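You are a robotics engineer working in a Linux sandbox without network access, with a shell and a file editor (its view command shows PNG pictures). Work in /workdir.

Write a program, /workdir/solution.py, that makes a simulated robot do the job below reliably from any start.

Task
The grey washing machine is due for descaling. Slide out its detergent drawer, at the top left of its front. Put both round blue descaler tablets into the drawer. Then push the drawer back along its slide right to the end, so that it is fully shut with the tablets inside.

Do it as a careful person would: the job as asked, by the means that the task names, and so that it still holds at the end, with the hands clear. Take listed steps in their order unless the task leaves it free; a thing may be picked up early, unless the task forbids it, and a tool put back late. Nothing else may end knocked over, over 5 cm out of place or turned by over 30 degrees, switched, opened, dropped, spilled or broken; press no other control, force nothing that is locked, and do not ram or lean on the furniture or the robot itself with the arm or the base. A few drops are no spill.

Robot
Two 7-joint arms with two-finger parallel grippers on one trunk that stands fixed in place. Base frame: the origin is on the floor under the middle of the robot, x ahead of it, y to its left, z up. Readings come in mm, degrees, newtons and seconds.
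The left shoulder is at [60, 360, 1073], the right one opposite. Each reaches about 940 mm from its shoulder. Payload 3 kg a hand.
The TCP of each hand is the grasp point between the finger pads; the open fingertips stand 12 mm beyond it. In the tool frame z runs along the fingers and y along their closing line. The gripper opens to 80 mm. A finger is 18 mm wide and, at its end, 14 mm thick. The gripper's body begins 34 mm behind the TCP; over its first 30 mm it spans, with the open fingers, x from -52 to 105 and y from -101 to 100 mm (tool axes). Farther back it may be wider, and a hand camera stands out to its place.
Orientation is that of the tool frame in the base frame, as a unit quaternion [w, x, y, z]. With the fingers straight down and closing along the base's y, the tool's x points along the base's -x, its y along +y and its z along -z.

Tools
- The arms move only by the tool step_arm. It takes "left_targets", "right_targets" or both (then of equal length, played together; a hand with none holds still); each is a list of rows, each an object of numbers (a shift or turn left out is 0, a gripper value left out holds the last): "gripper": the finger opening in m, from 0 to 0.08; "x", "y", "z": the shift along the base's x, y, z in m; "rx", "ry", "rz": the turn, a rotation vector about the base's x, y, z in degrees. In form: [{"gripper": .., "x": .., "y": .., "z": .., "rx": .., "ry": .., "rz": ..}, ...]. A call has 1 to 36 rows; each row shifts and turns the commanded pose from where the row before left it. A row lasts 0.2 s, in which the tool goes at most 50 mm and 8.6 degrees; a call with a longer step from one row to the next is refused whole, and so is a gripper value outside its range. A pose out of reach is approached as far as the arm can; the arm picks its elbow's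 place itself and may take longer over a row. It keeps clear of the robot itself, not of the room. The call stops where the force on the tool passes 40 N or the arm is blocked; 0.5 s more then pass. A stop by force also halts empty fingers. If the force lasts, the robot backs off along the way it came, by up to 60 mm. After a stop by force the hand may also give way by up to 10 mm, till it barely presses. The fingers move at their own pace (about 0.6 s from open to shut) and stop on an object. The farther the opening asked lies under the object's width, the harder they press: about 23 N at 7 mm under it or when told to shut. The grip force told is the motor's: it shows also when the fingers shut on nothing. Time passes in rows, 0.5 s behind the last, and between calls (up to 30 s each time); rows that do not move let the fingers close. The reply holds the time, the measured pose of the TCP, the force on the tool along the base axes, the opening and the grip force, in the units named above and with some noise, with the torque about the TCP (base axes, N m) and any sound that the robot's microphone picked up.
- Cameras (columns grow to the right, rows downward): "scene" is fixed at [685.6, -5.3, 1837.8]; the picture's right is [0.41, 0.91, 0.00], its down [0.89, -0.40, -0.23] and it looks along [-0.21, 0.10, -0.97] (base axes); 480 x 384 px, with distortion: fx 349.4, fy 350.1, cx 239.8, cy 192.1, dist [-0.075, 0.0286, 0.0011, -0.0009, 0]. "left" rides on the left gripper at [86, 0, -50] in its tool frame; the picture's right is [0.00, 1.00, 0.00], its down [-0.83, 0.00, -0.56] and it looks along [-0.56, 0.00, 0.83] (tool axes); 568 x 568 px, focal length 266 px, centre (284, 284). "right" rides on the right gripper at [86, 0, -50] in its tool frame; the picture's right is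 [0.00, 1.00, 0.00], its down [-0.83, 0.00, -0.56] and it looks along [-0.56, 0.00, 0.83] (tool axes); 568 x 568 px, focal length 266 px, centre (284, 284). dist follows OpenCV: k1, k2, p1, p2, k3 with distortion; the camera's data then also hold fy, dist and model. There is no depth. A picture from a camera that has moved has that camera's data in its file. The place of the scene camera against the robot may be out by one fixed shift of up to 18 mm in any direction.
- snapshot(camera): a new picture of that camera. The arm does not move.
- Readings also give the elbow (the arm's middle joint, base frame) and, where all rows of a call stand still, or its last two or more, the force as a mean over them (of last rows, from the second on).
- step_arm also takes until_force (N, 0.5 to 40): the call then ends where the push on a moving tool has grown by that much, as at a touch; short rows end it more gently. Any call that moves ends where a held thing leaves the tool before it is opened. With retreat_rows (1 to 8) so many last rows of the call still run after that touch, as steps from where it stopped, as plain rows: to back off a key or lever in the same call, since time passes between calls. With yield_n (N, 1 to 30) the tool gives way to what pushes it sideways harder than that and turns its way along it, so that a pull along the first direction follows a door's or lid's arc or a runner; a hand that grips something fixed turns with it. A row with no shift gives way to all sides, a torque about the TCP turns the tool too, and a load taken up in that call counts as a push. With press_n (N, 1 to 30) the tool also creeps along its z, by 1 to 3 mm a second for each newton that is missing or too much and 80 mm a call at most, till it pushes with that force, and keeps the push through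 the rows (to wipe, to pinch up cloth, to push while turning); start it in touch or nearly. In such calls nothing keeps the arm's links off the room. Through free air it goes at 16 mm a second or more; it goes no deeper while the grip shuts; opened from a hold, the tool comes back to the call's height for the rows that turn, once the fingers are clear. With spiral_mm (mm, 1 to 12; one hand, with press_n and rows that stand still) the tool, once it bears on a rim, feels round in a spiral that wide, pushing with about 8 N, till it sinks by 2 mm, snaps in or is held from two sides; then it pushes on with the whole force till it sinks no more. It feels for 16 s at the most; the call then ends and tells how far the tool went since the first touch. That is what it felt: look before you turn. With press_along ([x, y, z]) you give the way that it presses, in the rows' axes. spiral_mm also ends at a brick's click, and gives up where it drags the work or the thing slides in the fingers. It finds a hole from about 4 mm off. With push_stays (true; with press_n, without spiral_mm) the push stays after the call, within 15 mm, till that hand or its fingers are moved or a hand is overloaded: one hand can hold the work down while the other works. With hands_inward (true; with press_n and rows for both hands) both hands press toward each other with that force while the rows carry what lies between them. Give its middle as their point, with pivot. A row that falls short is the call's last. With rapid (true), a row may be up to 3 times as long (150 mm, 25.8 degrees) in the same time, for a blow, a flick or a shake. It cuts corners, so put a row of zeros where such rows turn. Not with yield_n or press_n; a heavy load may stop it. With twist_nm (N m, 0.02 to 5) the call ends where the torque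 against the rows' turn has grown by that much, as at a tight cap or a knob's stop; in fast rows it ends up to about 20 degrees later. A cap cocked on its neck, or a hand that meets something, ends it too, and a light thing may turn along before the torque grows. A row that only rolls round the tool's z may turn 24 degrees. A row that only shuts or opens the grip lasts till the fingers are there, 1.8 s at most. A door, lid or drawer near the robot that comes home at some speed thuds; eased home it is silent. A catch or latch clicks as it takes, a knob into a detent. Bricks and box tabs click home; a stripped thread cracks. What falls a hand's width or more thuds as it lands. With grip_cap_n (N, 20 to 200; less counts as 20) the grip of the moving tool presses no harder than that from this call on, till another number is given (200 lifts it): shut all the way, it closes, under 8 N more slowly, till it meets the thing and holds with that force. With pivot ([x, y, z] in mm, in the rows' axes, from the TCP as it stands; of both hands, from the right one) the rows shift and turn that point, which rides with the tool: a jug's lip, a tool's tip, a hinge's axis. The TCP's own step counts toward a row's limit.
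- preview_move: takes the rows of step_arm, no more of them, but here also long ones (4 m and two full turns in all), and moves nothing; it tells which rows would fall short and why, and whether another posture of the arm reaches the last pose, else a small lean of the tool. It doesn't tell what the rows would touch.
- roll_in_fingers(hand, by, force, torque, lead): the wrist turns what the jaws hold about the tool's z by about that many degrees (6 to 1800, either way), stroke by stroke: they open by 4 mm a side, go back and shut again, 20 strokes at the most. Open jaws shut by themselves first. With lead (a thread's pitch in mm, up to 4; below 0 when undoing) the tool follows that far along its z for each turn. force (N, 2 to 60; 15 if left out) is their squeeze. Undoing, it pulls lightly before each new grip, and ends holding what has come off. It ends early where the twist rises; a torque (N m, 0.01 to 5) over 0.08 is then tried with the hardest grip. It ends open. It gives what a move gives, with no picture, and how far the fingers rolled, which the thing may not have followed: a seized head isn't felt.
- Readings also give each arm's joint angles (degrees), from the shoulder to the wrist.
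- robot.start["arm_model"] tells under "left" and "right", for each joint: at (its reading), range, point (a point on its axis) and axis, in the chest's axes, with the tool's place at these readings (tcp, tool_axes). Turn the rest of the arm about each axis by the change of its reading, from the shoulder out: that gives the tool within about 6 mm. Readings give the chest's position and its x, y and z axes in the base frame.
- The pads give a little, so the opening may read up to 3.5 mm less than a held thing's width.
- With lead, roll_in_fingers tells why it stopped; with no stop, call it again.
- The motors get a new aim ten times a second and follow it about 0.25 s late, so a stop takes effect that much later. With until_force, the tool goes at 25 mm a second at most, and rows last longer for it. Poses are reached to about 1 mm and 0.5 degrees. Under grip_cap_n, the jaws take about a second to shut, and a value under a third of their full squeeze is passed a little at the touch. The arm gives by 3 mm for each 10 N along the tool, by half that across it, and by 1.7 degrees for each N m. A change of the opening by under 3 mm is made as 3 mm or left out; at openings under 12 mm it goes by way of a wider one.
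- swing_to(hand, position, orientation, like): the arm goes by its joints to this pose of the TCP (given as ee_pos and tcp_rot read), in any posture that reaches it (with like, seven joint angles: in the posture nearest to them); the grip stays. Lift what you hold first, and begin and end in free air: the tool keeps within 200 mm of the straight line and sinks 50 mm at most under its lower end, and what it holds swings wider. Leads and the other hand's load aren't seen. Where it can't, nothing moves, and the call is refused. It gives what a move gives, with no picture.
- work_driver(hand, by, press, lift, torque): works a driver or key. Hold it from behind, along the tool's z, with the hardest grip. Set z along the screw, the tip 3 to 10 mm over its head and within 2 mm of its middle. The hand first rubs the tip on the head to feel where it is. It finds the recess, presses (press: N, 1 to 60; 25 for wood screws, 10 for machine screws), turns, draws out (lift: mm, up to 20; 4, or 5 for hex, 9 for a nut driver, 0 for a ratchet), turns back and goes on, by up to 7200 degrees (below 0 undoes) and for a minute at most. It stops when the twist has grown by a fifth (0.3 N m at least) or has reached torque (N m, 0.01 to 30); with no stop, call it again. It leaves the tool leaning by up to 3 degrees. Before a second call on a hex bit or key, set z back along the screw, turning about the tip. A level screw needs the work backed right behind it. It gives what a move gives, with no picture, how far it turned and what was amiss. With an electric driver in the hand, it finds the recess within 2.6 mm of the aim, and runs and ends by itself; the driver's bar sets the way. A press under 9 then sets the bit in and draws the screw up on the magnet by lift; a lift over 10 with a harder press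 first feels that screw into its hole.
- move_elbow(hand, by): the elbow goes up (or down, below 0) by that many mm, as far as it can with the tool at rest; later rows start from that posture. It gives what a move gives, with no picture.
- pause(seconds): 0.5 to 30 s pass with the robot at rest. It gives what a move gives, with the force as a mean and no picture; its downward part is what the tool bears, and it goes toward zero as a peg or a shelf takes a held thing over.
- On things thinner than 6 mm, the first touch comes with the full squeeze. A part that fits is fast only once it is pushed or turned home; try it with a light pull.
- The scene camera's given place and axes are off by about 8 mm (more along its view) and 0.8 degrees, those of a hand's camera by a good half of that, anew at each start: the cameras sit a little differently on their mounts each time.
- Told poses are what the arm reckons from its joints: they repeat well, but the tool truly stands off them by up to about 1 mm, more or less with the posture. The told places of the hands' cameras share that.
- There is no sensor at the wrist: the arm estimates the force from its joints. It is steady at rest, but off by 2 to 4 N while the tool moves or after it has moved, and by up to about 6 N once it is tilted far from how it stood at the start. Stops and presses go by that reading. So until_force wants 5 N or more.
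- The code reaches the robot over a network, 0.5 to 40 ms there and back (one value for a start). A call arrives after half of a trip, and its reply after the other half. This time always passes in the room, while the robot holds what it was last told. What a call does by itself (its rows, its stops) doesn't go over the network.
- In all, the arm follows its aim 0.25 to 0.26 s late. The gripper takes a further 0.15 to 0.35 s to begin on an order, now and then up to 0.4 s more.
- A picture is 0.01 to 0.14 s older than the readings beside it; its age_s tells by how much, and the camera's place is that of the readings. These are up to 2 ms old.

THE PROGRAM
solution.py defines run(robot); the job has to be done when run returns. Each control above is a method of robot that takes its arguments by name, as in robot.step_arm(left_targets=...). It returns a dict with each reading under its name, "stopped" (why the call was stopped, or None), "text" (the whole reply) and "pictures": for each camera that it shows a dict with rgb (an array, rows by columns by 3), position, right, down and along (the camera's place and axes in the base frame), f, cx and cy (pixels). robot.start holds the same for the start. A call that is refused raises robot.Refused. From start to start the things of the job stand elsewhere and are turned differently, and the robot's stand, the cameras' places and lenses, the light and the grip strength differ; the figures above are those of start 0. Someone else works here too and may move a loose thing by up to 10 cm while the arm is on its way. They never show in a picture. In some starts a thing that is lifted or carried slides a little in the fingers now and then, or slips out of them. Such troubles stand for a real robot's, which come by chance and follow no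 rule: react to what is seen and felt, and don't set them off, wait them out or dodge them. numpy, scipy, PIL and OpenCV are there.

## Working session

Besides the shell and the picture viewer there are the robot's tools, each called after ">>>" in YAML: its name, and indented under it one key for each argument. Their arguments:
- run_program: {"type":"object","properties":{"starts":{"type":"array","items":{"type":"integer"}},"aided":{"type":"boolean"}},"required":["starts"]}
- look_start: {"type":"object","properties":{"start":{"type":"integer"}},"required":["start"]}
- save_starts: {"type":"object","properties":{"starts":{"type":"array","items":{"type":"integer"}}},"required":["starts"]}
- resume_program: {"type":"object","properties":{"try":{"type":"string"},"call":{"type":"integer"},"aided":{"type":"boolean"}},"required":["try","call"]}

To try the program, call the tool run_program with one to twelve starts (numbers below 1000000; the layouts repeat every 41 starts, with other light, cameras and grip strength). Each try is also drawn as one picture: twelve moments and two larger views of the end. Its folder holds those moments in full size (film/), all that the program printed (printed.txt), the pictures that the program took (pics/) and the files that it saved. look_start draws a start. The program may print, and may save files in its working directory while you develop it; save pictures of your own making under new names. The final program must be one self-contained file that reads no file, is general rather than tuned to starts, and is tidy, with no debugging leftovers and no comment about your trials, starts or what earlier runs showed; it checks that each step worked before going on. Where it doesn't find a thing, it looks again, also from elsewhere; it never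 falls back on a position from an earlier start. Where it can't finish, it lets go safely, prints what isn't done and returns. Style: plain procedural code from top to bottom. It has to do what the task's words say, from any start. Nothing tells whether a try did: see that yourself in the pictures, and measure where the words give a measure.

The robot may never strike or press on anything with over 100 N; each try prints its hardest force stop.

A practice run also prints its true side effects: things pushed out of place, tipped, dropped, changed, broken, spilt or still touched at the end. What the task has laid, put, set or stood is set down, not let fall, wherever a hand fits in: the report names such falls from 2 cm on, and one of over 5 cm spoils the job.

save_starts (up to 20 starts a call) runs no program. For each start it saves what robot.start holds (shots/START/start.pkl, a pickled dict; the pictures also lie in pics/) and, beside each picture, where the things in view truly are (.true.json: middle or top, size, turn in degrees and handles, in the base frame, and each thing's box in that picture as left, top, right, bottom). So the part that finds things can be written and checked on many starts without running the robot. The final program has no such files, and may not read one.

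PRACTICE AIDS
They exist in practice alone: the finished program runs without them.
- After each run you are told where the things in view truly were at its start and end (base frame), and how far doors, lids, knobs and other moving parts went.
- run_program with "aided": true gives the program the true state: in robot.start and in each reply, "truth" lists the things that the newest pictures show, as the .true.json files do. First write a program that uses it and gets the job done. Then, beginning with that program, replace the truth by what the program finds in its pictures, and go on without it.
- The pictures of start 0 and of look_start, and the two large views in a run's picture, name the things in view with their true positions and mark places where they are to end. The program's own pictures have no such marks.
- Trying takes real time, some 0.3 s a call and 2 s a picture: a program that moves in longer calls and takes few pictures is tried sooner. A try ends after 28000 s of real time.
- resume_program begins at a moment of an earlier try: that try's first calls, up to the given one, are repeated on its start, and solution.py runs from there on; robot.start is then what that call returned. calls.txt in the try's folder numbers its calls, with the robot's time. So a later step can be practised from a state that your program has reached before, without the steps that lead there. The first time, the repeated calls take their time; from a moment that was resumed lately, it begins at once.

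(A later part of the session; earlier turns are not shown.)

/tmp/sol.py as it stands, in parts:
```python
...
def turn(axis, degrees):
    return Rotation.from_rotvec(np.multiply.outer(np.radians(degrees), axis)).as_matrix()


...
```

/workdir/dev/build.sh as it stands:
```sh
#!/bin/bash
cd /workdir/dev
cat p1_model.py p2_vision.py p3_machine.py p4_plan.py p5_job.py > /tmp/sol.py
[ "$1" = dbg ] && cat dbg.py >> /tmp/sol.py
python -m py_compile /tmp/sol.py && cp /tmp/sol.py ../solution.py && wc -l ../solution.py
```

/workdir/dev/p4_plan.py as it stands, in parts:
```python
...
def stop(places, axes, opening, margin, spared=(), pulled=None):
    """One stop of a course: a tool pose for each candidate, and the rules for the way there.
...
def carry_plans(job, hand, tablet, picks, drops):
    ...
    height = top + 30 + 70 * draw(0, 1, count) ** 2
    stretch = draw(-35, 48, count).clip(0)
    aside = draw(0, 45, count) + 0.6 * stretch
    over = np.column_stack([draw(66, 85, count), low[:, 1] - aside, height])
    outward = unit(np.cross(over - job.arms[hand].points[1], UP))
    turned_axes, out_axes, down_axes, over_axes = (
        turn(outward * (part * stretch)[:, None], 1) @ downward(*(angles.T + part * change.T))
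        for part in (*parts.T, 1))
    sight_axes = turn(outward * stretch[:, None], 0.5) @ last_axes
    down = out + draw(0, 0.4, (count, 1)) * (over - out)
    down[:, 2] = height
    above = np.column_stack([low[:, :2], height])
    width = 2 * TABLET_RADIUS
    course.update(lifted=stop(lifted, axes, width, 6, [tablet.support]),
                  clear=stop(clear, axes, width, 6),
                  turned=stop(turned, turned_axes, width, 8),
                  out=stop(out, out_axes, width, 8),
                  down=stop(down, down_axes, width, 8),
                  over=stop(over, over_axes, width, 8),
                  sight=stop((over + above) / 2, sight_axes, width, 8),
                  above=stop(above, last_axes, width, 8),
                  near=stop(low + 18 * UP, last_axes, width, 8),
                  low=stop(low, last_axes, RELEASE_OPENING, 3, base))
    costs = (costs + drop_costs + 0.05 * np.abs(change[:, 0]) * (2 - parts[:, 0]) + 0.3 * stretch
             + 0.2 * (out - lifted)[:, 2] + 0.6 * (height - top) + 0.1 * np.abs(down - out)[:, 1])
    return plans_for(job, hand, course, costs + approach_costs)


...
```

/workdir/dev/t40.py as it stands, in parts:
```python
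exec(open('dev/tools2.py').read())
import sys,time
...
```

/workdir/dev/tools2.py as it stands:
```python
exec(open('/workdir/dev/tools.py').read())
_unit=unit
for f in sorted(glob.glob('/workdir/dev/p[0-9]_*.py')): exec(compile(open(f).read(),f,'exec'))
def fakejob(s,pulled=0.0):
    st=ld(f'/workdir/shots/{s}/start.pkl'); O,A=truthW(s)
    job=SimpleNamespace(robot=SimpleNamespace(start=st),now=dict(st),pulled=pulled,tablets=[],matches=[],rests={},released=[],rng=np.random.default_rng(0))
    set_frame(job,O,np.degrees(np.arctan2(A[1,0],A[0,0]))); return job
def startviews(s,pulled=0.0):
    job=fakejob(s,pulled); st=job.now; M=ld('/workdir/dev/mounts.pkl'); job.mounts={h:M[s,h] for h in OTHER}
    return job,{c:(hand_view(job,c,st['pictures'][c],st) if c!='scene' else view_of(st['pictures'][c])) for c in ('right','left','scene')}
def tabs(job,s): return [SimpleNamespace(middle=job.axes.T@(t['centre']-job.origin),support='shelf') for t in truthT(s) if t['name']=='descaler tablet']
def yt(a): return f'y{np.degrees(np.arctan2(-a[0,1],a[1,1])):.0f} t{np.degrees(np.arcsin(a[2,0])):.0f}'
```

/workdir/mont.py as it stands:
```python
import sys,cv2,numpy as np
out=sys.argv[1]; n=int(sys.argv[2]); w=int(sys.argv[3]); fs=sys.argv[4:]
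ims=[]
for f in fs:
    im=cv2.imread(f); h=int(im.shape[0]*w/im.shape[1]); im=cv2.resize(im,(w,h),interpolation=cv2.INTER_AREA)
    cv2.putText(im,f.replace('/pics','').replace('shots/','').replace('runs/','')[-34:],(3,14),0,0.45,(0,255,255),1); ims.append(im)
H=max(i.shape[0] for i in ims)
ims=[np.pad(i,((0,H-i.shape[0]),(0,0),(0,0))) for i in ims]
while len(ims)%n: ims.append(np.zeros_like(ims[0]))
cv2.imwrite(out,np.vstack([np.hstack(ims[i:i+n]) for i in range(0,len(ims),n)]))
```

>>> run_program:
  starts: [307,322,290,293,296,299,300,302]

```text
start 307: the program ran to its end; ended at 442 s after 239 calls; force stops 0; side effects: none; picture: runs/032_start307/film.png
truly, at the start (base frame, mm): detergent drawer middle [978.0, 125.0, 763.0], slid to 0.0 (shut 0.0, open 164.0); descaler tablet middle [788.0, -228.0, 966.0], turned 45.0 degrees; descaler tablet middle [665.0, -315.0, 966.0], turned 43.0 degrees; microwave time dial middle [865.0, -169.0, 1108.0], turned to 0.0 degrees (shut 0.0, open 300.0); air freshener pot middle [781.0, -399.0, 990.0], turned -135.0 degrees; microwave start button middle [858.0, -188.0, 1048.0], slid to -0.0 (shut 0.0, open 3.0); microwave stop button middle [884.0, -162.0, 1048.0], slid to -0.0 (shut 0.0, open 3.0); microwave door release button middle [868.0, -172.0, 1005.0], slid to -0.0 (shut 0.0, open 10.0); bag clip jaw middle [942.0, -158.0, 1232.0], turned to -0.0 degrees (shut 0.0, open 120.0); dish rag middle [629.0, -379.0, 843.0], its own corners [[629.0, -333.0, 837.0], [522.0, -378.0, 838.0], [630.0, -479.0, 837.0], [721.0, -393.0, 838.0]], 75% lying open; bag clip middle [943.0, -158.0, 1225.0], turned -133.0 degrees; laundry soap bottle middle [688.0, -464.0, 916.0], turned -125.0 degrees
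truly, at the end (base frame, mm): detergent drawer middle [978.0, 125.0, 763.0], slid to 0.0 (shut 0.0, open 164.0); dish rag middle [629.0, -379.0, 843.0], its own corners [[629.0, -333.0, 837.0], [522.0, -378.0, 838.0], [630.0, -479.0, 837.0], [721.0, -393.0, 838.0]], 75% lying open; laundry soap bottle middle [688.0, -464.0, 916.0], turned -125.0 degrees
truly, parts that move: detergent drawer slides from 0 (shut) to 164 (open) mm: 0 at the start, 0 to 159.5 on the way, 0 at the end; microwave time dial turns from 0 (shut) to 300 (open) degrees: 0 at the start, 0 to 0 on the way, 0 at the end; microwave start button slides from 0 (shut) to 3 (open) mm: -0 at the start, -0 to -0 on the way, -0 at the end; microwave stop button slides from 0 (shut) to 3 (open) mm: -0 at the start, -0 to -0 on the way, -0 at the end; microwave door release button slides from 0 (shut) to 10 (open) mm: -0 at the start, -0 to -0 on the way, -0 at the end; bag clip jaw turns from 0 (shut) to 120 (open) degrees: -0 at the start, -0 to -0 on the way, -0 at the end; washing machine programme dial turns from 0 (shut) to 250 (open) degrees: 0 at the start, 0 to 0 on the way, 0 at the end; microwave door turns from 0 (shut) to 88 (open) degrees: 0 at the start, 0 to 0 on the way, 0 at the end
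Both tablets are in the drawer and it is shut.

start 322: the program ran to its end; ended at 280 s after 135 calls; force stops 0; side effects: none; picture: runs/032_start322/film.png
truly, at the start (base frame, mm): detergent drawer middle [978.0, 125.0, 763.0], slid to 0.0 (shut 0.0, open 164.0); descaler tablet middle [761.0, -237.0, 966.0], turned -56.0 degrees; descaler tablet middle [669.0, -308.0, 966.0], turned -50.0 degrees; air freshener pot middle [781.0, -399.0, 990.0], turned -135.0 degrees; microwave time dial middle [865.0, -169.0, 1108.0], turned to 0.0 degrees (shut 0.0, open 300.0); microwave start button middle [858.0, -188.0, 1048.0], slid to -0.0 (shut 0.0, open 3.0); dish rag middle [629.0, -379.0, 843.0], its own corners [[629.0, -333.0, 837.0], [522.0, -378.0, 838.0], [630.0, -479.0, 837.0], [721.0, -393.0, 838.0]], 75% lying open; laundry soap bottle middle [688.0, -464.0, 916.0], turned -125.0 degrees; microwave stop button middle [884.0, -162.0, 1048.0], slid to -0.0 (shut 0.0, open 3.0); microwave door release button middle [868.0, -172.0, 1005.0], slid to -0.0 (shut 0.0, open 10.0)
truly, at the end (base frame, mm): detergent drawer middle [978.0, 125.0, 763.0], slid to 0.0 (shut 0.0, open 164.0); dish rag middle [629.0, -379.0, 843.0], its own corners [[629.0, -333.0, 837.0], [522.0, -378.0, 838.0], [630.0, -479.0, 837.0], [721.0, -393.0, 838.0]], 75% lying open; laundry soap bottle middle [688.0, -464.0, 916.0], turned -125.0 degrees
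truly, parts that move: detergent drawer slides from 0 (shut) to 164 (open) mm: 0 at the start, 0 to 157.9 on the way, 0 at the end; microwave time dial turns from 0 (shut) to 300 (open) degrees: 0 at the start, 0 to 0 on the way, 0 at the end; microwave start button slides from 0 (shut) to 3 (open) mm: -0 at the start, -0 to -0 on the way, -0 at the end; microwave stop button slides from 0 (shut) to 3 (open) mm: -0 at the start, -0 to -0 on the way, -0 at the end; microwave door release button slides from 0 (shut) to 10 (open) mm: -0 at the start, -0 to -0 on the way, -0 at the end; washing machine programme dial turns from 0 (shut) to 250 (open) degrees: 0 at the start, 0 to 0 on the way, 0 at the end; microwave door turns from 0 (shut) to 88 (open) degrees: 0 at the start, 0 to 0 on the way, 0 at the end; washing machine power button slides from 0 (shut) to 3 (open) mm: -0 at the start, -0 to -0 on the way, -0 at the end
Both tablets are in the drawer and it is shut.

start 290: the program ran to its end; ended at 177 s after 88 calls; force stops 0; side effects: none; picture: runs/032_start290/film.png
truly, at the start (base frame, mm): detergent drawer middle [731.0, -52.0, 763.0], slid to 0.0 (shut 0.0, open 164.0); descaler tablet middle [545.0, -378.0, 966.0], turned 7.0 degrees; descaler tablet middle [509.0, -498.0, 966.0], turned 106.0 degrees; microwave time dial middle [618.0, -346.0, 1108.0], turned to 0.0 degrees (shut 0.0, open 300.0); bag clip jaw middle [694.0, -335.0, 1232.0], turned to -0.0 degrees (shut 0.0, open 120.0); bag clip middle [695.0, -334.0, 1225.0], turned -133.0 degrees; microwave start button middle [611.0, -364.0, 1048.0], slid to -0.0 (shut 0.0, open 3.0); microwave stop button middle [636.0, -339.0, 1048.0], slid to -0.0 (shut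 0.0, open 3.0); microwave door release button middle [621.0, -349.0, 1005.0], slid to -0.0 (shut 0.0, open 10.0); air freshener pot middle [534.0, -576.0, 990.0], turned -135.0 degrees; pothos plant middle [621.0, -638.0, 1116.0], turned -135.0 degrees; white storage tub middle [815.0, -365.0, 1289.0], turned -137.0 degrees; wad of plastic bags middle [833.0, -504.0, 1257.0]; microwave door middle [787.0, -204.0, 1098.0], turned to 0.0 degrees (shut 0.0, open 88.0); laundry soap bottle middle [441.0, -641.0, 916.0], turned -125.0 degrees; dish rag middle [382.0, -555.0, 843.0], its own corners [[382.0, -509.0, 837.0], [274.0, -555.0, 838.0], [383.0, -656.0, 837.0], [474.0, -570.0, 838.0]], 75% lying open
truly, at the end (base frame, mm): detergent drawer middle [731.0, -52.0, 763.0], slid to -0.0 (shut 0.0, open 164.0); washroom door middle [419.0, 509.0, 998.0], turned to 0.0 degrees (shut 0.0, open 88.0); laundry soap bottle middle [441.0, -641.0, 916.0], turned -125.0 degrees; air freshener pot middle [534.0, -576.0, 990.0], turned -135.0 degrees; kitchen tap spout middle [277.0, -1065.0, 1072.0], turned to 0.0 degrees (shut 0.0, open -45.0); dish rag middle [382.0, -555.0, 843.0], its own corners [[382.0, -509.0, 837.0], [274.0, -555.0, 838.0], [383.0, -656.0, 837.0], [474.0, -570.0, 838.0]], 75% lying open
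truly, parts that move: detergent drawer slides from 0 (shut) to 164 (open) mm: 0 at the start, 0 to 161.3 on the way, -0 at the end; microwave time dial turns from 0 (shut) to 300 (open) degrees: 0 at the start, 0 to 0 on the way, 0 at the end; bag clip jaw turns from 0 (shut) to 120 (open) degrees: -0 at the start, -0 to -0 on the way, -0 at the end; microwave start button slides from 0 (shut) to 3 (open) mm: -0 at the start, -0 to -0 on the way, -0 at the end; microwave stop button slides from 0 (shut) to 3 (open) mm: -0 at the start, -0 to -0 on the way, -0 at the end; microwave door release button slides from 0 (shut) to 10 (open) mm: -0 at the start, -0 to -0 on the way, -0 at the end; microwave door turns from 0 (shut) to 88 (open) degrees: 0 at the start, 0 to 0 on the way, 0 at the end; washroom door turns from 0 (shut) to 88 (open) degrees: 0 at the start, 0 to 0 on the way, 0 at the end
Both tablets are in the drawer and it is shut.

start 293: the program ran to its end; ended at 227 s after 107 calls; force stops 0; side effects: none; picture: runs/032_start293/film.png
truly, at the start (base frame, mm): detergent drawer middle [696.0, -17.0, 763.0], slid to 0.0 (shut 0.0, open 164.0); descaler tablet middle [520.0, -436.0, 966.0], turned 112.0 degrees; descaler tablet middle [404.0, -450.0, 966.0], turned -106.0 degrees; microwave time dial middle [582.0, -311.0, 1108.0], turned to 0.0 degrees (shut 0.0, open 300.0); microwave start button middle [575.0, -329.0, 1048.0], slid to -0.0 (shut 0.0, open 3.0); microwave stop button middle [601.0, -304.0, 1048.0], slid to -0.0 (shut 0.0, open 3.0); bag clip jaw middle [659.0, -300.0, 1232.0], turned to -0.0 degrees (shut 0.0, open 120.0); microwave door release button middle [585.0, -314.0, 1005.0], slid to -0.0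 (shut 0.0, open 10.0); air freshener pot middle [499.0, -541.0, 990.0], turned -135.0 degrees; white storage tub middle [780.0, -330.0, 1289.0], turned -137.0 degrees; microwave door middle [752.0, -169.0, 1098.0], turned to 0.0 degrees (shut 0.0, open 88.0); pothos plant middle [586.0, -603.0, 1116.0], turned -135.0 degrees; pink strainer tub middle [807.0, -305.0, 1302.0], turned -137.0 degrees; wad of plastic bags middle [797.0, -469.0, 1257.0]; laundry soap bottle middle [405.0, -606.0, 916.0], turned -125.0 degrees; dish rag middle [346.0, -520.0, 843.0], its own corners [[347.0, -474.0, 837.0], [239.0, -520.0, 838.0], [348.0, -620.0, 837.0], [438.0, -534.0, 838.0]], 75% lying open
truly, at the end (base frame, mm): detergent drawer middle [696.0, -17.0, 763.0], slid to 0.0 (shut 0.0, open 164.0); descaler tablet middle [696.0, 2.0, 738.0], turned -96.0 degrees; washroom door middle [384.0, 544.0, 998.0], turned to 0.0 degrees (shut 0.0, open 88.0); dish rag middle [346.0, -520.0, 843.0], its own corners [[347.0, -474.0, 837.0], [239.0, -520.0, 838.0], [348.0, -620.0, 837.0], [438.0, -534.0, 838.0]], 75% lying open; laundry soap bottle middle [405.0, -606.0, 916.0], turned -125.0 degrees; air freshener pot middle [499.0, -541.0, 990.0], turned -135.0 degrees
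truly, parts that move: detergent drawer slides from 0 (shut) to 164 (open) mm: 0 at the start, 0 to 159.3 on the way, 0 at the end; microwave time dial turns from 0 (shut) to 300 (open) degrees: 0 at the start, 0 to 0 on the way, 0 at the end; microwave start button slides from 0 (shut) to 3 (open) mm: -0 at the start, -0 to -0 on the way, -0 at the end; microwave stop button slides from 0 (shut) to 3 (open) mm: -0 at the start, -0 to -0 on the way, -0 at the end; bag clip jaw turns from 0 (shut) to 120 (open) degrees: -0 at the start, -0 to -0 on the way, -0 at the end; microwave door release button slides from 0 (shut) to 10 (open) mm: -0 at the start, -0 to -0 on the way, -0 at the end; microwave door turns from 0 (shut) to 88 (open) degrees: 0 at the start, 0 to 0 on the way, 0 at the end; washroom door turns from 0 (shut) to 88 (open) degrees: 0 at the start, 0 to 0 on the way, 0 at the end
Both tablets are in the drawer and it is shut.

start 296: the program ran to its end; ended at 269 s after 117 calls; force stops 1, the hardest at 50 N; side effects: none; picture: runs/032_start296/film.png
truly, at the start (base frame, mm): detergent drawer middle [731.0, 19.0, 763.0], slid to 0.0 (shut 0.0, open 164.0); descaler tablet middle [508.0, -326.0, 966.0], turned -22.0 degrees; descaler tablet middle [480.0, -433.0, 966.0], turned -166.0 degrees; microwave time dial middle [617.0, -275.0, 1108.0], turned to 0.0 degrees (shut 0.0, open 300.0); microwave start button middle [611.0, -294.0, 1048.0], slid to -0.0 (shut 0.0, open 3.0); air freshener pot middle [534.0, -506.0, 990.0], turned -135.0 degrees; microwave stop button middle [636.0, -268.0, 1048.0], slid to -0.0 (shut 0.0, open 3.0); bag clip middle [695.0, -264.0, 1225.0], turned -133.0 degrees; bag clip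 jaw middle [694.0, -264.0, 1232.0], turned to -0.0 degrees (shut 0.0, open 120.0); pothos plant middle [621.0, -567.0, 1116.0], turned -135.0 degrees; microwave door release button middle [620.0, -278.0, 1005.0], slid to -0.0 (shut 0.0, open 10.0); white storage tub middle [815.0, -294.0, 1289.0], turned -137.0 degrees; laundry soap bottle middle [441.0, -571.0, 916.0], turned -125.0 degrees; pink strainer tub middle [842.0, -269.0, 1302.0], turned -137.0 degrees; dish rag middle [381.0, -485.0, 843.0], its own corners [[382.0, -439.0, 837.0], [274.0, -485.0, 838.0], [383.0, -585.0, 837.0], [473.0, -499.0, 838.0]], 75% lying open; microwave door middle [787.0, -133.0, 1098.0], turned to 0.0 degrees (shut 0.0, open 88.0)
truly, at the end (base frame, mm): detergent drawer middle [731.0, 19.0, 763.0], slid to 0.0 (shut 0.0, open 164.0); descaler tablet middle [734.0, 31.0, 738.0], turned -95.0 degrees; washroom door middle [419.0, 579.0, 998.0], turned to 0.0 degrees (shut 0.0, open 88.0); laundry soap bottle middle [441.0, -571.0, 916.0], turned -125.0 degrees; dish rag middle [381.0, -485.0, 843.0], its own corners [[382.0, -439.0, 837.0], [274.0, -485.0, 838.0], [383.0, -585.0, 837.0], [473.0, -499.0, 838.0]], 75% lying open; air freshener pot middle [534.0, -506.0, 990.0], turned -135.0 degrees
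truly, parts that move: detergent drawer slides from 0 (shut) to 164 (open) mm: 0 at the start, 0 to 160.1 on the way, 0 at the end; microwave time dial turns from 0 (shut) to 300 (open) degrees: 0 at the start, 0 to 0 on the way, 0 at the end; microwave start button slides from 0 (shut) to 3 (open) mm: -0 at the start, -0 to -0 on the way, -0 at the end; microwave stop button slides from 0 (shut) to 3 (open) mm: -0 at the start, -0 to -0 on the way, -0 at the end; bag clip jaw turns from 0 (shut) to 120 (open) degrees: -0 at the start, -0 to -0 on the way, -0 at the end; microwave door release button slides from 0 (shut) to 10 (open) mm: -0 at the start, -0 to -0 on the way, -0 at the end; microwave door turns from 0 (shut) to 88 (open) degrees: 0 at the start, 0 to 0 on the way, 0 at the end; washroom door turns from 0 (shut) to 88 (open) degrees: 0 at the start, 0 to 0 on the way, 0 at the end
Both tablets are in the drawer and it is shut.

start 299: the program ran to its end; ended at 369 s after 160 calls; force stops 0; side effects: none; picture: runs/032_start299/film.png
truly, at the start (base frame, mm): detergent drawer middle [731.0, 19.0, 763.0], slid to 0.0 (shut 0.0, open 164.0); descaler tablet middle [525.0, -376.0, 966.0], turned -169.0 degrees; descaler tablet middle [489.0, -453.0, 966.0], turned -51.0 degrees; microwave time dial middle [617.0, -275.0, 1108.0], turned to 0.0 degrees (shut 0.0, open 300.0); microwave start button middle [611.0, -294.0, 1048.0], slid to -0.0 (shut 0.0, open 3.0); microwave stop button middle [636.0, -268.0, 1048.0], slid to -0.0 (shut 0.0, open 3.0); microwave door release button middle [620.0, -278.0, 1005.0], slid to -0.0 (shut 0.0, open 10.0); bag clip jaw middle [694.0, -264.0, 1232.0], turned to -0.0 degrees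 (shut 0.0, open 120.0); air freshener pot middle [534.0, -506.0, 990.0], turned -135.0 degrees; microwave door middle [787.0, -133.0, 1098.0], turned to 0.0 degrees (shut 0.0, open 88.0); white storage tub middle [815.0, -294.0, 1289.0], turned -137.0 degrees; pothos plant middle [621.0, -567.0, 1116.0], turned -135.0 degrees; pink strainer tub middle [842.0, -269.0, 1302.0], turned -137.0 degrees; wad of plastic bags middle [833.0, -434.0, 1257.0]; laundry soap bottle middle [441.0, -571.0, 916.0], turned -125.0 degrees; dish rag middle [381.0, -485.0, 843.0], its own corners [[382.0, -439.0, 837.0], [274.0, -485.0, 838.0], [383.0, -585.0, 837.0], [473.0, -499.0, 838.0]], 75% lying open
truly, at the end (base frame, mm): detergent drawer middle [731.0, 19.0, 763.0], slid to 0.0 (shut 0.0, open 164.0); laundry soap bottle middle [441.0, -571.0, 916.0], turned -125.0 degrees; washroom door middle [419.0, 579.0, 998.0], turned to 0.0 degrees (shut 0.0, open 88.0); dish rag middle [381.0, -485.0, 843.0], its own corners [[382.0, -439.0, 837.0], [274.0, -485.0, 838.0], [383.0, -585.0, 837.0], [473.0, -499.0, 838.0]], 75% lying open; air freshener pot middle [534.0, -506.0, 990.0], turned -135.0 degrees
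truly, parts that move: detergent drawer slides from 0 (shut) to 164 (open) mm: 0 at the start, 0 to 159.2 on the way, 0 at the end; microwave time dial turns from 0 (shut) to 300 (open) degrees: 0 at the start, 0 to 0 on the way, 0 at the end; microwave start button slides from 0 (shut) to 3 (open) mm: -0 at the start, -0 to -0 on the way, -0 at the end; microwave stop button slides from 0 (shut) to 3 (open) mm: -0 at the start, -0 to -0 on the way, -0 at the end; microwave door release button slides from 0 (shut) to 10 (open) mm: -0 at the start, -0 to -0 on the way, -0 at the end; bag clip jaw turns from 0 (shut) to 120 (open) degrees: -0 at the start, -0 to -0 on the way, -0 at the end; microwave door turns from 0 (shut) to 88 (open) degrees: 0 at the start, 0 to 0 on the way, 0 at the end; washing machine programme dial turns from 0 (shut) to 250 (open) degrees: 0 at the start, 0 to 0 on the way, 0 at the end
Both tablets are in the drawer and it is shut.

start 300: the program ran to its end; ended at 272 s after 120 calls; force stops 0; side effects: none; picture: runs/032_start300/film.png
truly, at the start (base frame, mm): detergent drawer middle [696.0, -17.0, 763.0], slid to 0.0 (shut 0.0, open 164.0); descaler tablet middle [484.0, -402.0, 966.0], turned -67.0 degrees; descaler tablet middle [441.0, -497.0, 966.0], turned -24.0 degrees; microwave time dial middle [582.0, -311.0, 1108.0], turned to 0.0 degrees (shut 0.0, open 300.0); bag clip jaw middle [659.0, -300.0, 1232.0], turned to -0.0 degrees (shut 0.0, open 120.0); bag clip middle [660.0, -299.0, 1225.0], turned -133.0 degrees; microwave start button middle [575.0, -329.0, 1048.0], slid to -0.0 (shut 0.0, open 3.0); microwave stop button middle [601.0, -304.0, 1048.0], slid to -0.0 (shut 0.0, open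 3.0); microwave door release button middle [585.0, -314.0, 1005.0], slid to -0.0 (shut 0.0, open 10.0); white storage tub middle [780.0, -330.0, 1289.0], turned -137.0 degrees; microwave door middle [752.0, -169.0, 1098.0], turned to 0.0 degrees (shut 0.0, open 88.0); pink strainer tub middle [807.0, -305.0, 1302.0], turned -137.0 degrees; air freshener pot middle [499.0, -541.0, 990.0], turned -135.0 degrees; wad of plastic bags middle [797.0, -469.0, 1257.0]; pothos plant middle [586.0, -603.0, 1116.0], turned -135.0 degrees; tub lid middle [885.0, -133.0, 1226.0], turned -132.0 degrees
truly, at the end (base frame, mm): detergent drawer middle [696.0, -17.0, 763.0], slid to 0.0 (shut 0.0, open 164.0); washroom door middle [384.0, 544.0, 998.0], turned to 0.0 degrees (shut 0.0, open 88.0); dish rag middle [346.0, -520.0, 843.0], its own corners [[347.0, -474.0, 837.0], [239.0, -520.0, 838.0], [348.0, -620.0, 837.0], [438.0, -534.0, 838.0]], 75% lying open; laundry soap bottle middle [405.0, -606.0, 916.0], turned -125.0 degrees; air freshener pot middle [499.0, -541.0, 990.0], turned -135.0 degrees
truly, parts that move: detergent drawer slides from 0 (shut) to 164 (open) mm: 0 at the start, 0 to 159.8 on the way, 0 at the end; microwave time dial turns from 0 (shut) to 300 (open) degrees: 0 at the start, 0 to 0 on the way, 0 at the end; bag clip jaw turns from 0 (shut) to 120 (open) degrees: -0 at the start, -0 to -0 on the way, -0 at the end; microwave start button slides from 0 (shut) to 3 (open) mm: -0 at the start, -0 to -0 on the way, -0 at the end; microwave stop button slides from 0 (shut) to 3 (open) mm: -0 at the start, -0 to -0 on the way, -0 at the end; microwave door release button slides from 0 (shut) to 10 (open) mm: -0 at the start, -0 to -0 on the way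, -0 at the end; microwave door turns from 0 (shut) to 88 (open) degrees: 0 at the start, 0 to 0 on the way, 0 at the end; washroom door turns from 0 (shut) to 88 (open) degrees: 0 at the start, 0 to 0 on the way, 0 at the end
Both tablets are in the drawer and it is shut.

start 302: the program ran to its end; ended at 297 s after 137 calls; force stops 0; side effects: none; picture: runs/032_start302/film.png
truly, at the start (base frame, mm): detergent drawer middle [731.0, -52.0, 763.0], slid to 0.0 (shut 0.0, open 164.0); descaler tablet middle [546.0, -362.0, 966.0], turned -1.0 degrees; descaler tablet middle [494.0, -418.0, 966.0], turned 171.0 degrees; microwave time dial middle [618.0, -346.0, 1108.0], turned to 0.0 degrees (shut 0.0, open 300.0); bag clip jaw middle [694.0, -335.0, 1232.0], turned to -0.0 degrees (shut 0.0, open 120.0); bag clip middle [695.0, -334.0, 1225.0], turned -133.0 degrees; microwave start button middle [611.0, -364.0, 1048.0], slid to -0.0 (shut 0.0, open 3.0); microwave stop button middle [636.0, -339.0, 1048.0], slid to -0.0 (shut 0.0, open 3.0); microwave door release button middle [621.0, -349.0, 1005.0], slid to -0.0 (shut 0.0, open 10.0); white storage tub middle [815.0, -365.0, 1289.0], turned -137.0 degrees; air freshener pot middle [534.0, -576.0, 990.0], turned -135.0 degrees; pothos plant middle [621.0, -638.0, 1116.0], turned -135.0 degrees; microwave door middle [787.0, -204.0, 1098.0], turned to 0.0 degrees (shut 0.0, open 88.0); laundry soap bottle middle [441.0, -641.0, 916.0], turned -125.0 degrees; dish rag middle [382.0, -555.0, 843.0], its own corners [[382.0, -509.0, 837.0], [274.0, -555.0, 838.0], [383.0, -656.0, 837.0], [474.0, -570.0, 838.0]], 75% lying open
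truly, at the end (base frame, mm): detergent drawer middle [731.0, -52.0, 763.0], slid to 0.0 (shut 0.0, open 164.0); descaler tablet middle [737.0, -48.0, 738.0], turned -1.0 degrees; washroom door middle [419.0, 509.0, 998.0], turned to 0.0 degrees (shut 0.0, open 88.0); laundry soap bottle middle [441.0, -641.0, 916.0], turned -125.0 degrees; air freshener pot middle [534.0, -576.0, 990.0], turned -135.0 degrees; kitchen tap spout middle [277.0, -1065.0, 1072.0], turned to 0.0 degrees (shut 0.0, open -45.0); dish rag middle [382.0, -555.0, 843.0], its own corners [[382.0, -509.0, 837.0], [274.0, -555.0, 838.0], [383.0, -656.0, 837.0], [474.0, -570.0, 838.0]], 75% lying open
truly, parts that move: detergent drawer slides from 0 (shut) to 164 (open) mm: 0 at the start, 0 to 160 on the way, 0 at the end; microwave time dial turns from 0 (shut) to 300 (open) degrees: 0 at the start, 0 to 0 on the way, 0 at the end; bag clip jaw turns from 0 (shut) to 120 (open) degrees: -0 at the start, -0 to -0 on the way, -0 at the end; microwave start button slides from 0 (shut) to 3 (open) mm: -0 at the start, -0 to -0 on the way, -0 at the end; microwave stop button slides from 0 (shut) to 3 (open) mm: -0 at the start, -0 to -0 on the way, -0 at the end; microwave door release button slides from 0 (shut) to 10 (open) mm: -0 at the start, -0 to -0 on the way, -0 at the end; microwave door turns from 0 (shut) to 88 (open) degrees: 0 at the start, 0 to 0 on the way, 0 at the end; washroom door turns from 0 (shut) to 88 (open) degrees: 0 at the start, 0 to 0 on the way, 0 at the end
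Both tablets are in the drawer and it is shut.
```

```bash
cd /workdir; cat > dev/lastlook.sh <<'E'
#!/bin/bash
# montage of the last picture taken before the drawer is shut
out=$1; shift; files=""
for r in "$@"; do files="$files $(ls $r/pics/*.png | grep -v '/000_' | tail -2 | head -1)"; done
python mont.py $out 4 350 $files
E
chmod +x dev/lastlook.sh; dev/lastlook.sh /tmp/last032.png runs/032_*; head -5 runs/032_start296/calls.txt; grep -n -i "stop\|force" runs/032_start296/calls.txt | cut -c1-220 | head -20; tail -14 runs/032_start296/calls.txt | cut -c1-200
```

```text
1 7.0 s swing_to
2 8.4 s swing_to
3 9.6 s swing_to
4 10.9 s swing_to
5 12.0 s step_arm
104 240.4 s swing_to
105 241.8 s swing_to
106 243.2 s swing_to
107 244.0 s step_arm
108 246.4 s step_arm
109 251.1 s step_arm
110 257.5 s step_arm
111 259.0 s step_arm
112 260.2 s step_arm
113 260.3 s snapshot
114 263.4 s swing_to
115 265.0 s swing_to
116 267.6 s swing_to
117 269.2 s swing_to
```

View /tmp/last032.png

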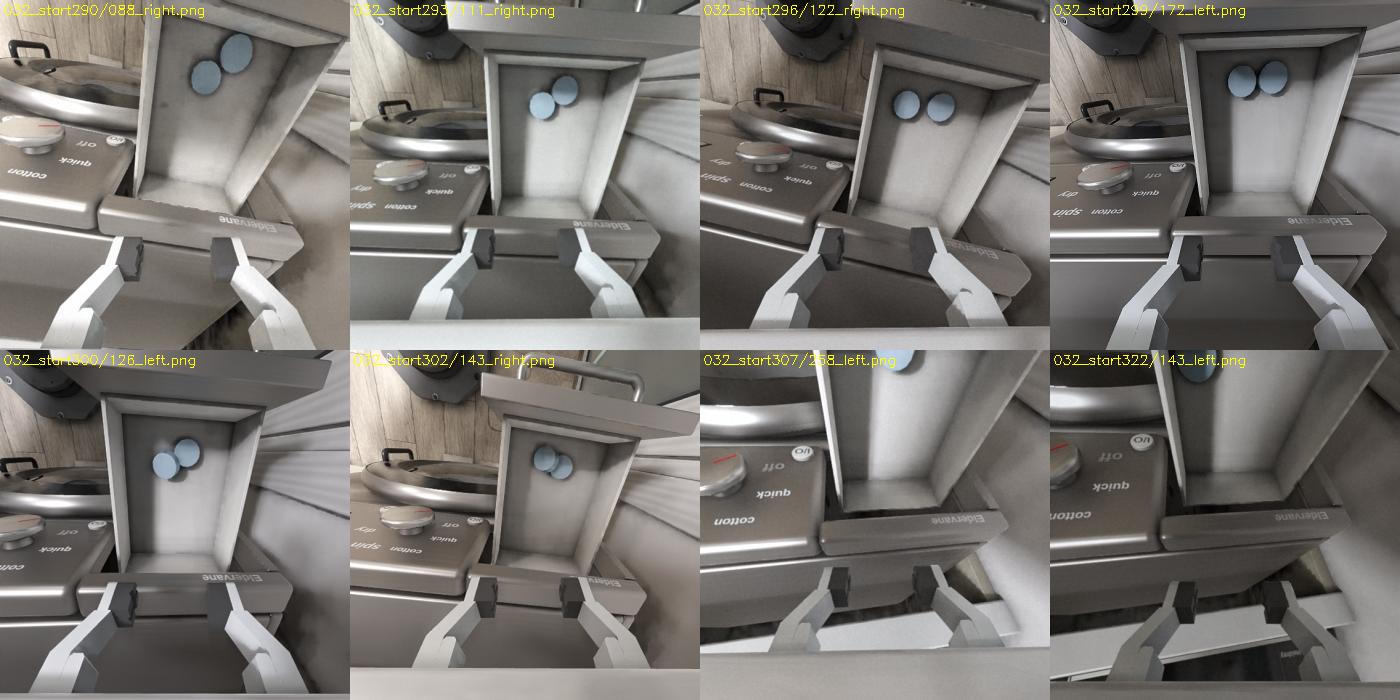

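```bash
cd /workdir; ls runs/032_start307/film runs/032_start307/pics | tr '\n' ' ' | sed 's/[0-9]*_[a-z]*.json//g'; python mont.py /tmp/m307.png 7 220 $(ls runs/032_start307/pics/*.png | grep -v '/000_')
```

```text
runs/032_start307/film: 00_0s.png 01_19s.png 02_64s.png 03_87s.png 04_108s.png 05_135s.png 06_171s.png 07_215s.png 08_265s.png 09_311s.png 10_386s.png 11_442s.png  runs/032_start307/pics:  000_left.png  000_right.png  000_scene.png  010_left.png  019_left.png  032_right.png  038_right.png  046_right.png  065_right.png  079_left.png  083_left.png  090_left.png  095_left.png  102_left.png  107_left.png  113_left.png  121_left.png  133_right.png  149_right.png  163_left.png  167_left.png  174_left.png  178_left.png  183_left.png  192_right.png  203_left.png  208_left.png  214_left.png  218_left.png  226_left.png  229_left.png  231_left.png  240_left.png  244_left.png  250_left.png  258_left.png  270_left.png 
```

View /tmp/m307.png

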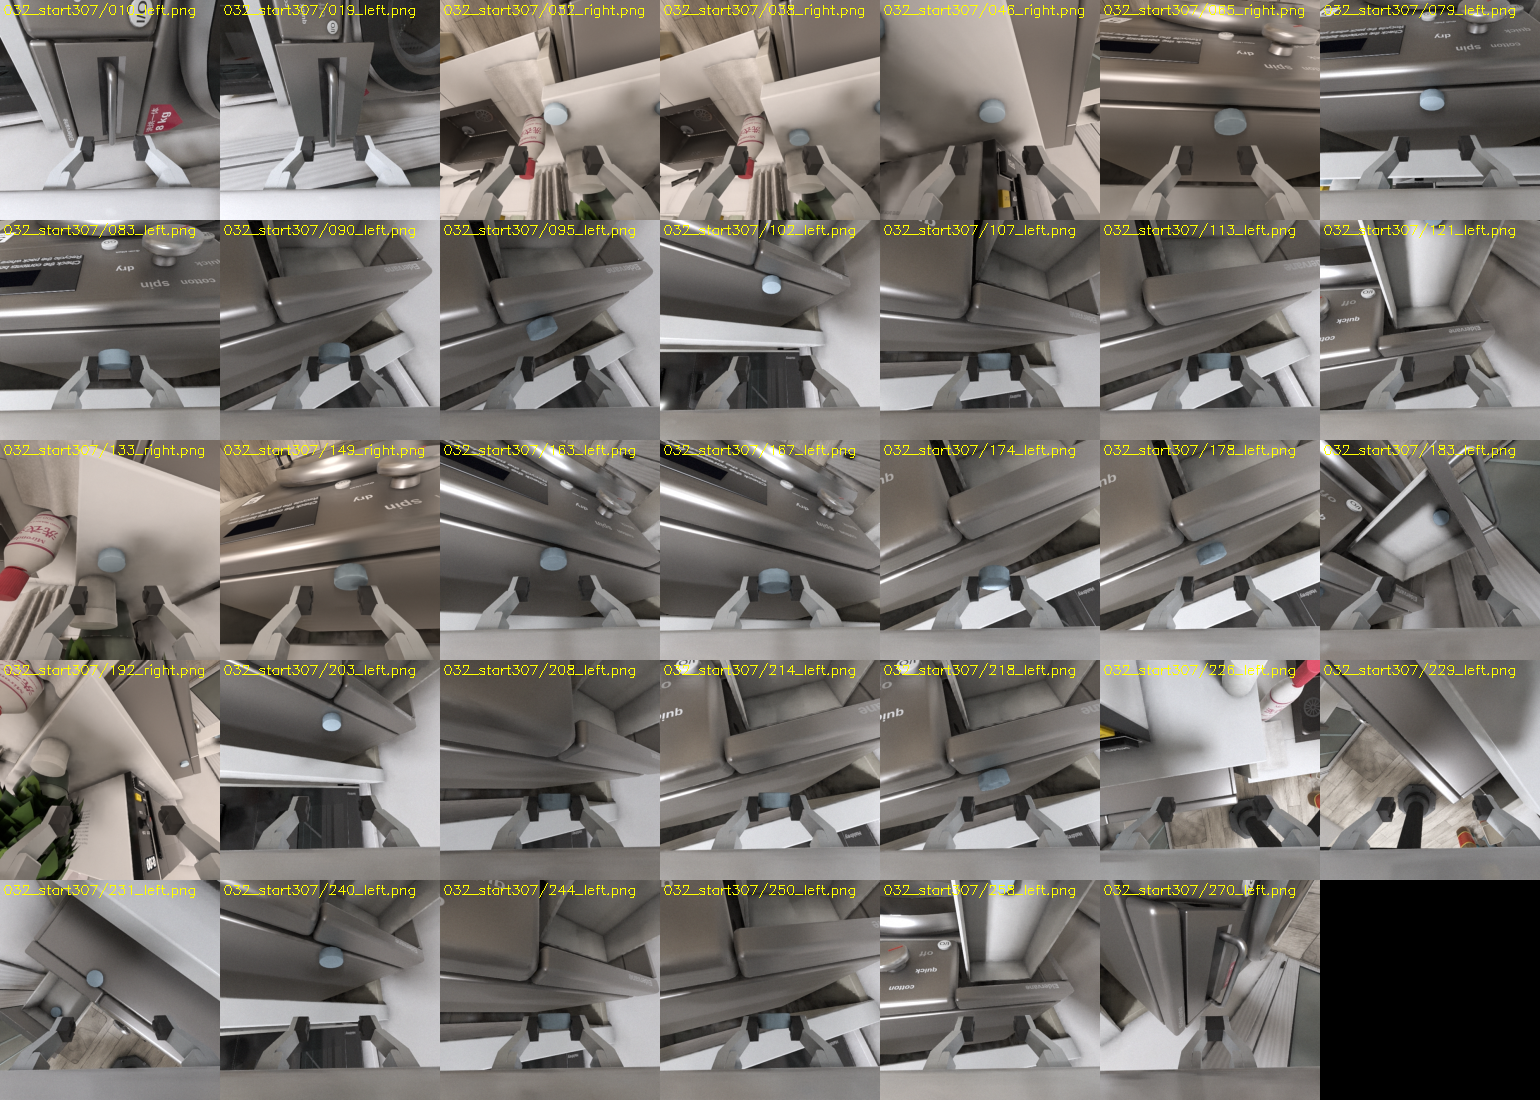

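```bash
cd /workdir; export OMP_NUM_THREADS=1; cat > dev/t42.py <<'E'
exec(open('dev/tools2.py').read())
prs=[('032_start307','083','090'),('032_start307','167','174'),('032_start307','208','214'),('032_start307','107','113'),('032_start307','244','250')]
cols=[]
for r,a,b in prs:
    t=[]
    for n in (a,b):
        rgb=cv2.imread(glob.glob(f'runs/{r}/pics/{n}_*.png')[0]); t.append(cv2.resize(rgb[315:425,225:365],None,fx=2.2,fy=2.2,interpolation=cv2.INTER_CUBIC))
        cv2.putText(t[-1],n,(4,14),0,0.5,(0,255,255)); cv2.line(t[-1],(0,100),(25,100),(0,0,255))
    cols.append(np.vstack(t))
cv2.imwrite('/tmp/z.png',np.hstack(cols))
E
python dev/t42.py
```

```text
(no output)
```

View /tmp/z.png

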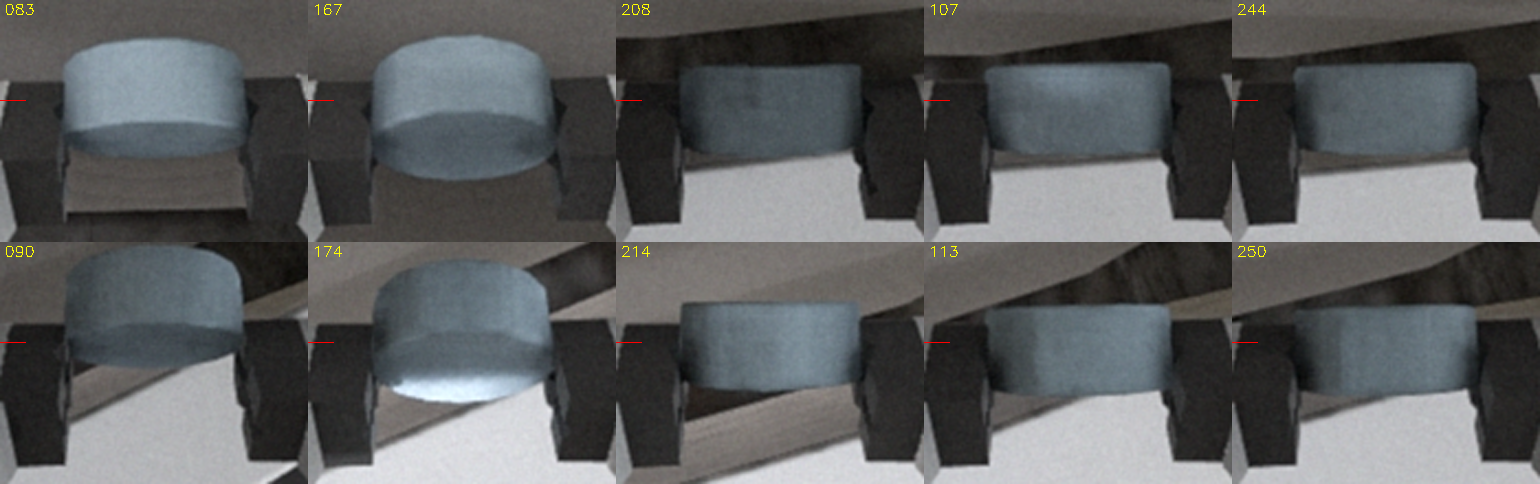

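```bash
cd /workdir; ls runs/032_start322/film; python mont.py /tmp/z.png 4 390 runs/032_start307/film/1[01]*.png runs/032_start322/film/1[01]*.png $(ls runs/032_start322/pics/*.png | tail -8 | sed -n '1,2p;7,8p')
```

```text
00_0s.png
01_18s.png
02_47s.png
03_65s.png
04_76s.png
05_103s.png
06_118s.png
07_164s.png
08_183s.png
09_224s.png
10_250s.png
11_280s.png
```

View /tmp/z.png

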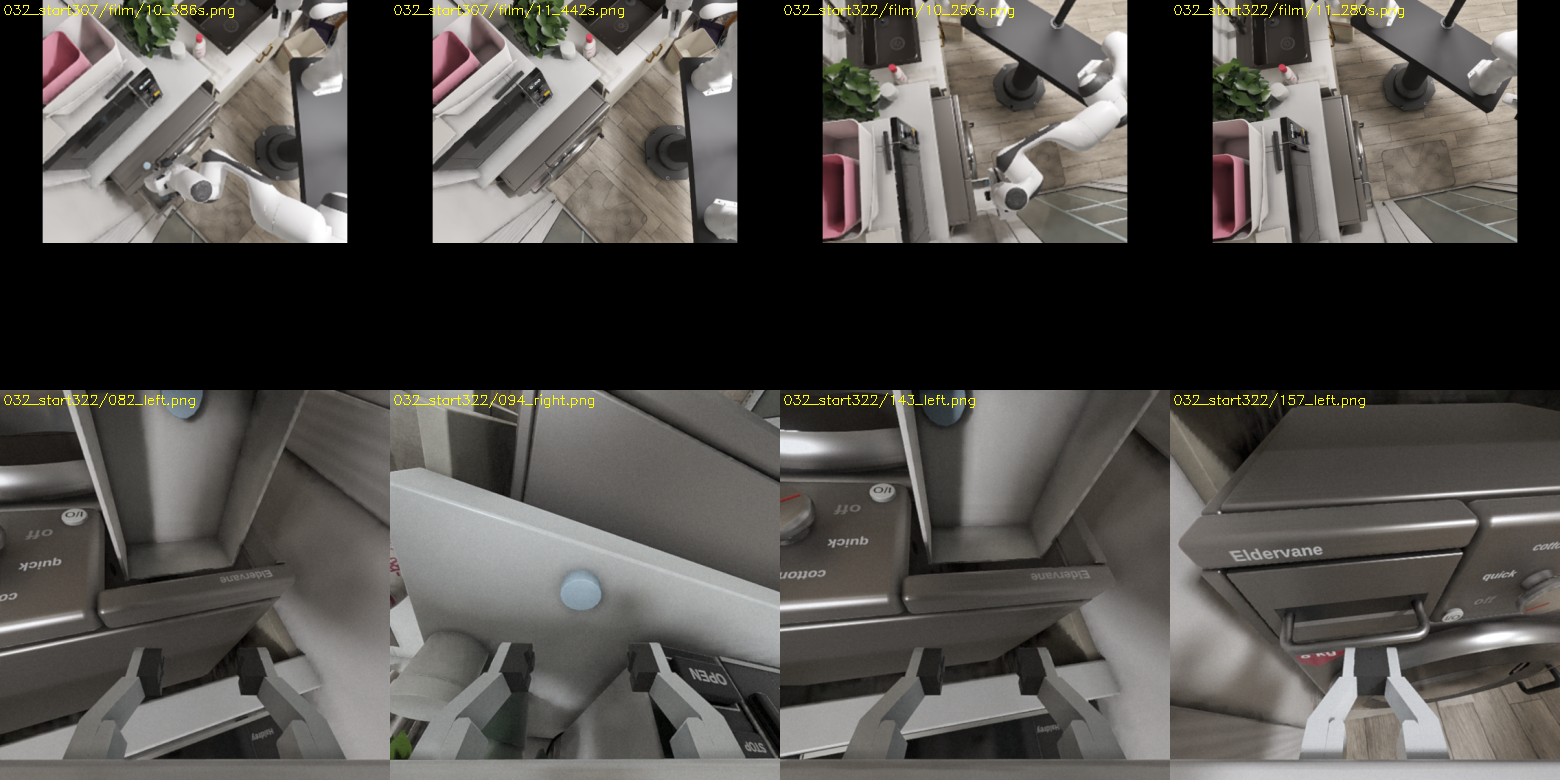

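```bash
cd /workdir; python - <<'E'
def sub(path, old, new):
    s=open(path).read(); assert s.count(old)==1,(path,old,s.count(old)); open(path,'w').write(s.replace(old,new))
p='dev/p4_plan.py'
sub(p,'''    sight_axes = turn(outward * stretch[:, None], 0.5) @ last_axes
''','')
sub(p,'''    above = np.column_stack([low[:, :2], height])
''','''    above = np.column_stack([low[:, :2], height])
    share = 0.5 - 0.006 * stretch[:, None]
    sight = above + share * (over - above)
    sight_axes = turn(share * stretch[:, None] * outward, 1) @ last_axes
''')
sub(p,'stop((over + above) / 2, sight_axes','stop(sight, sight_axes')
E
dev/build.sh dbg
```

```text
1368 ../solution.py
```

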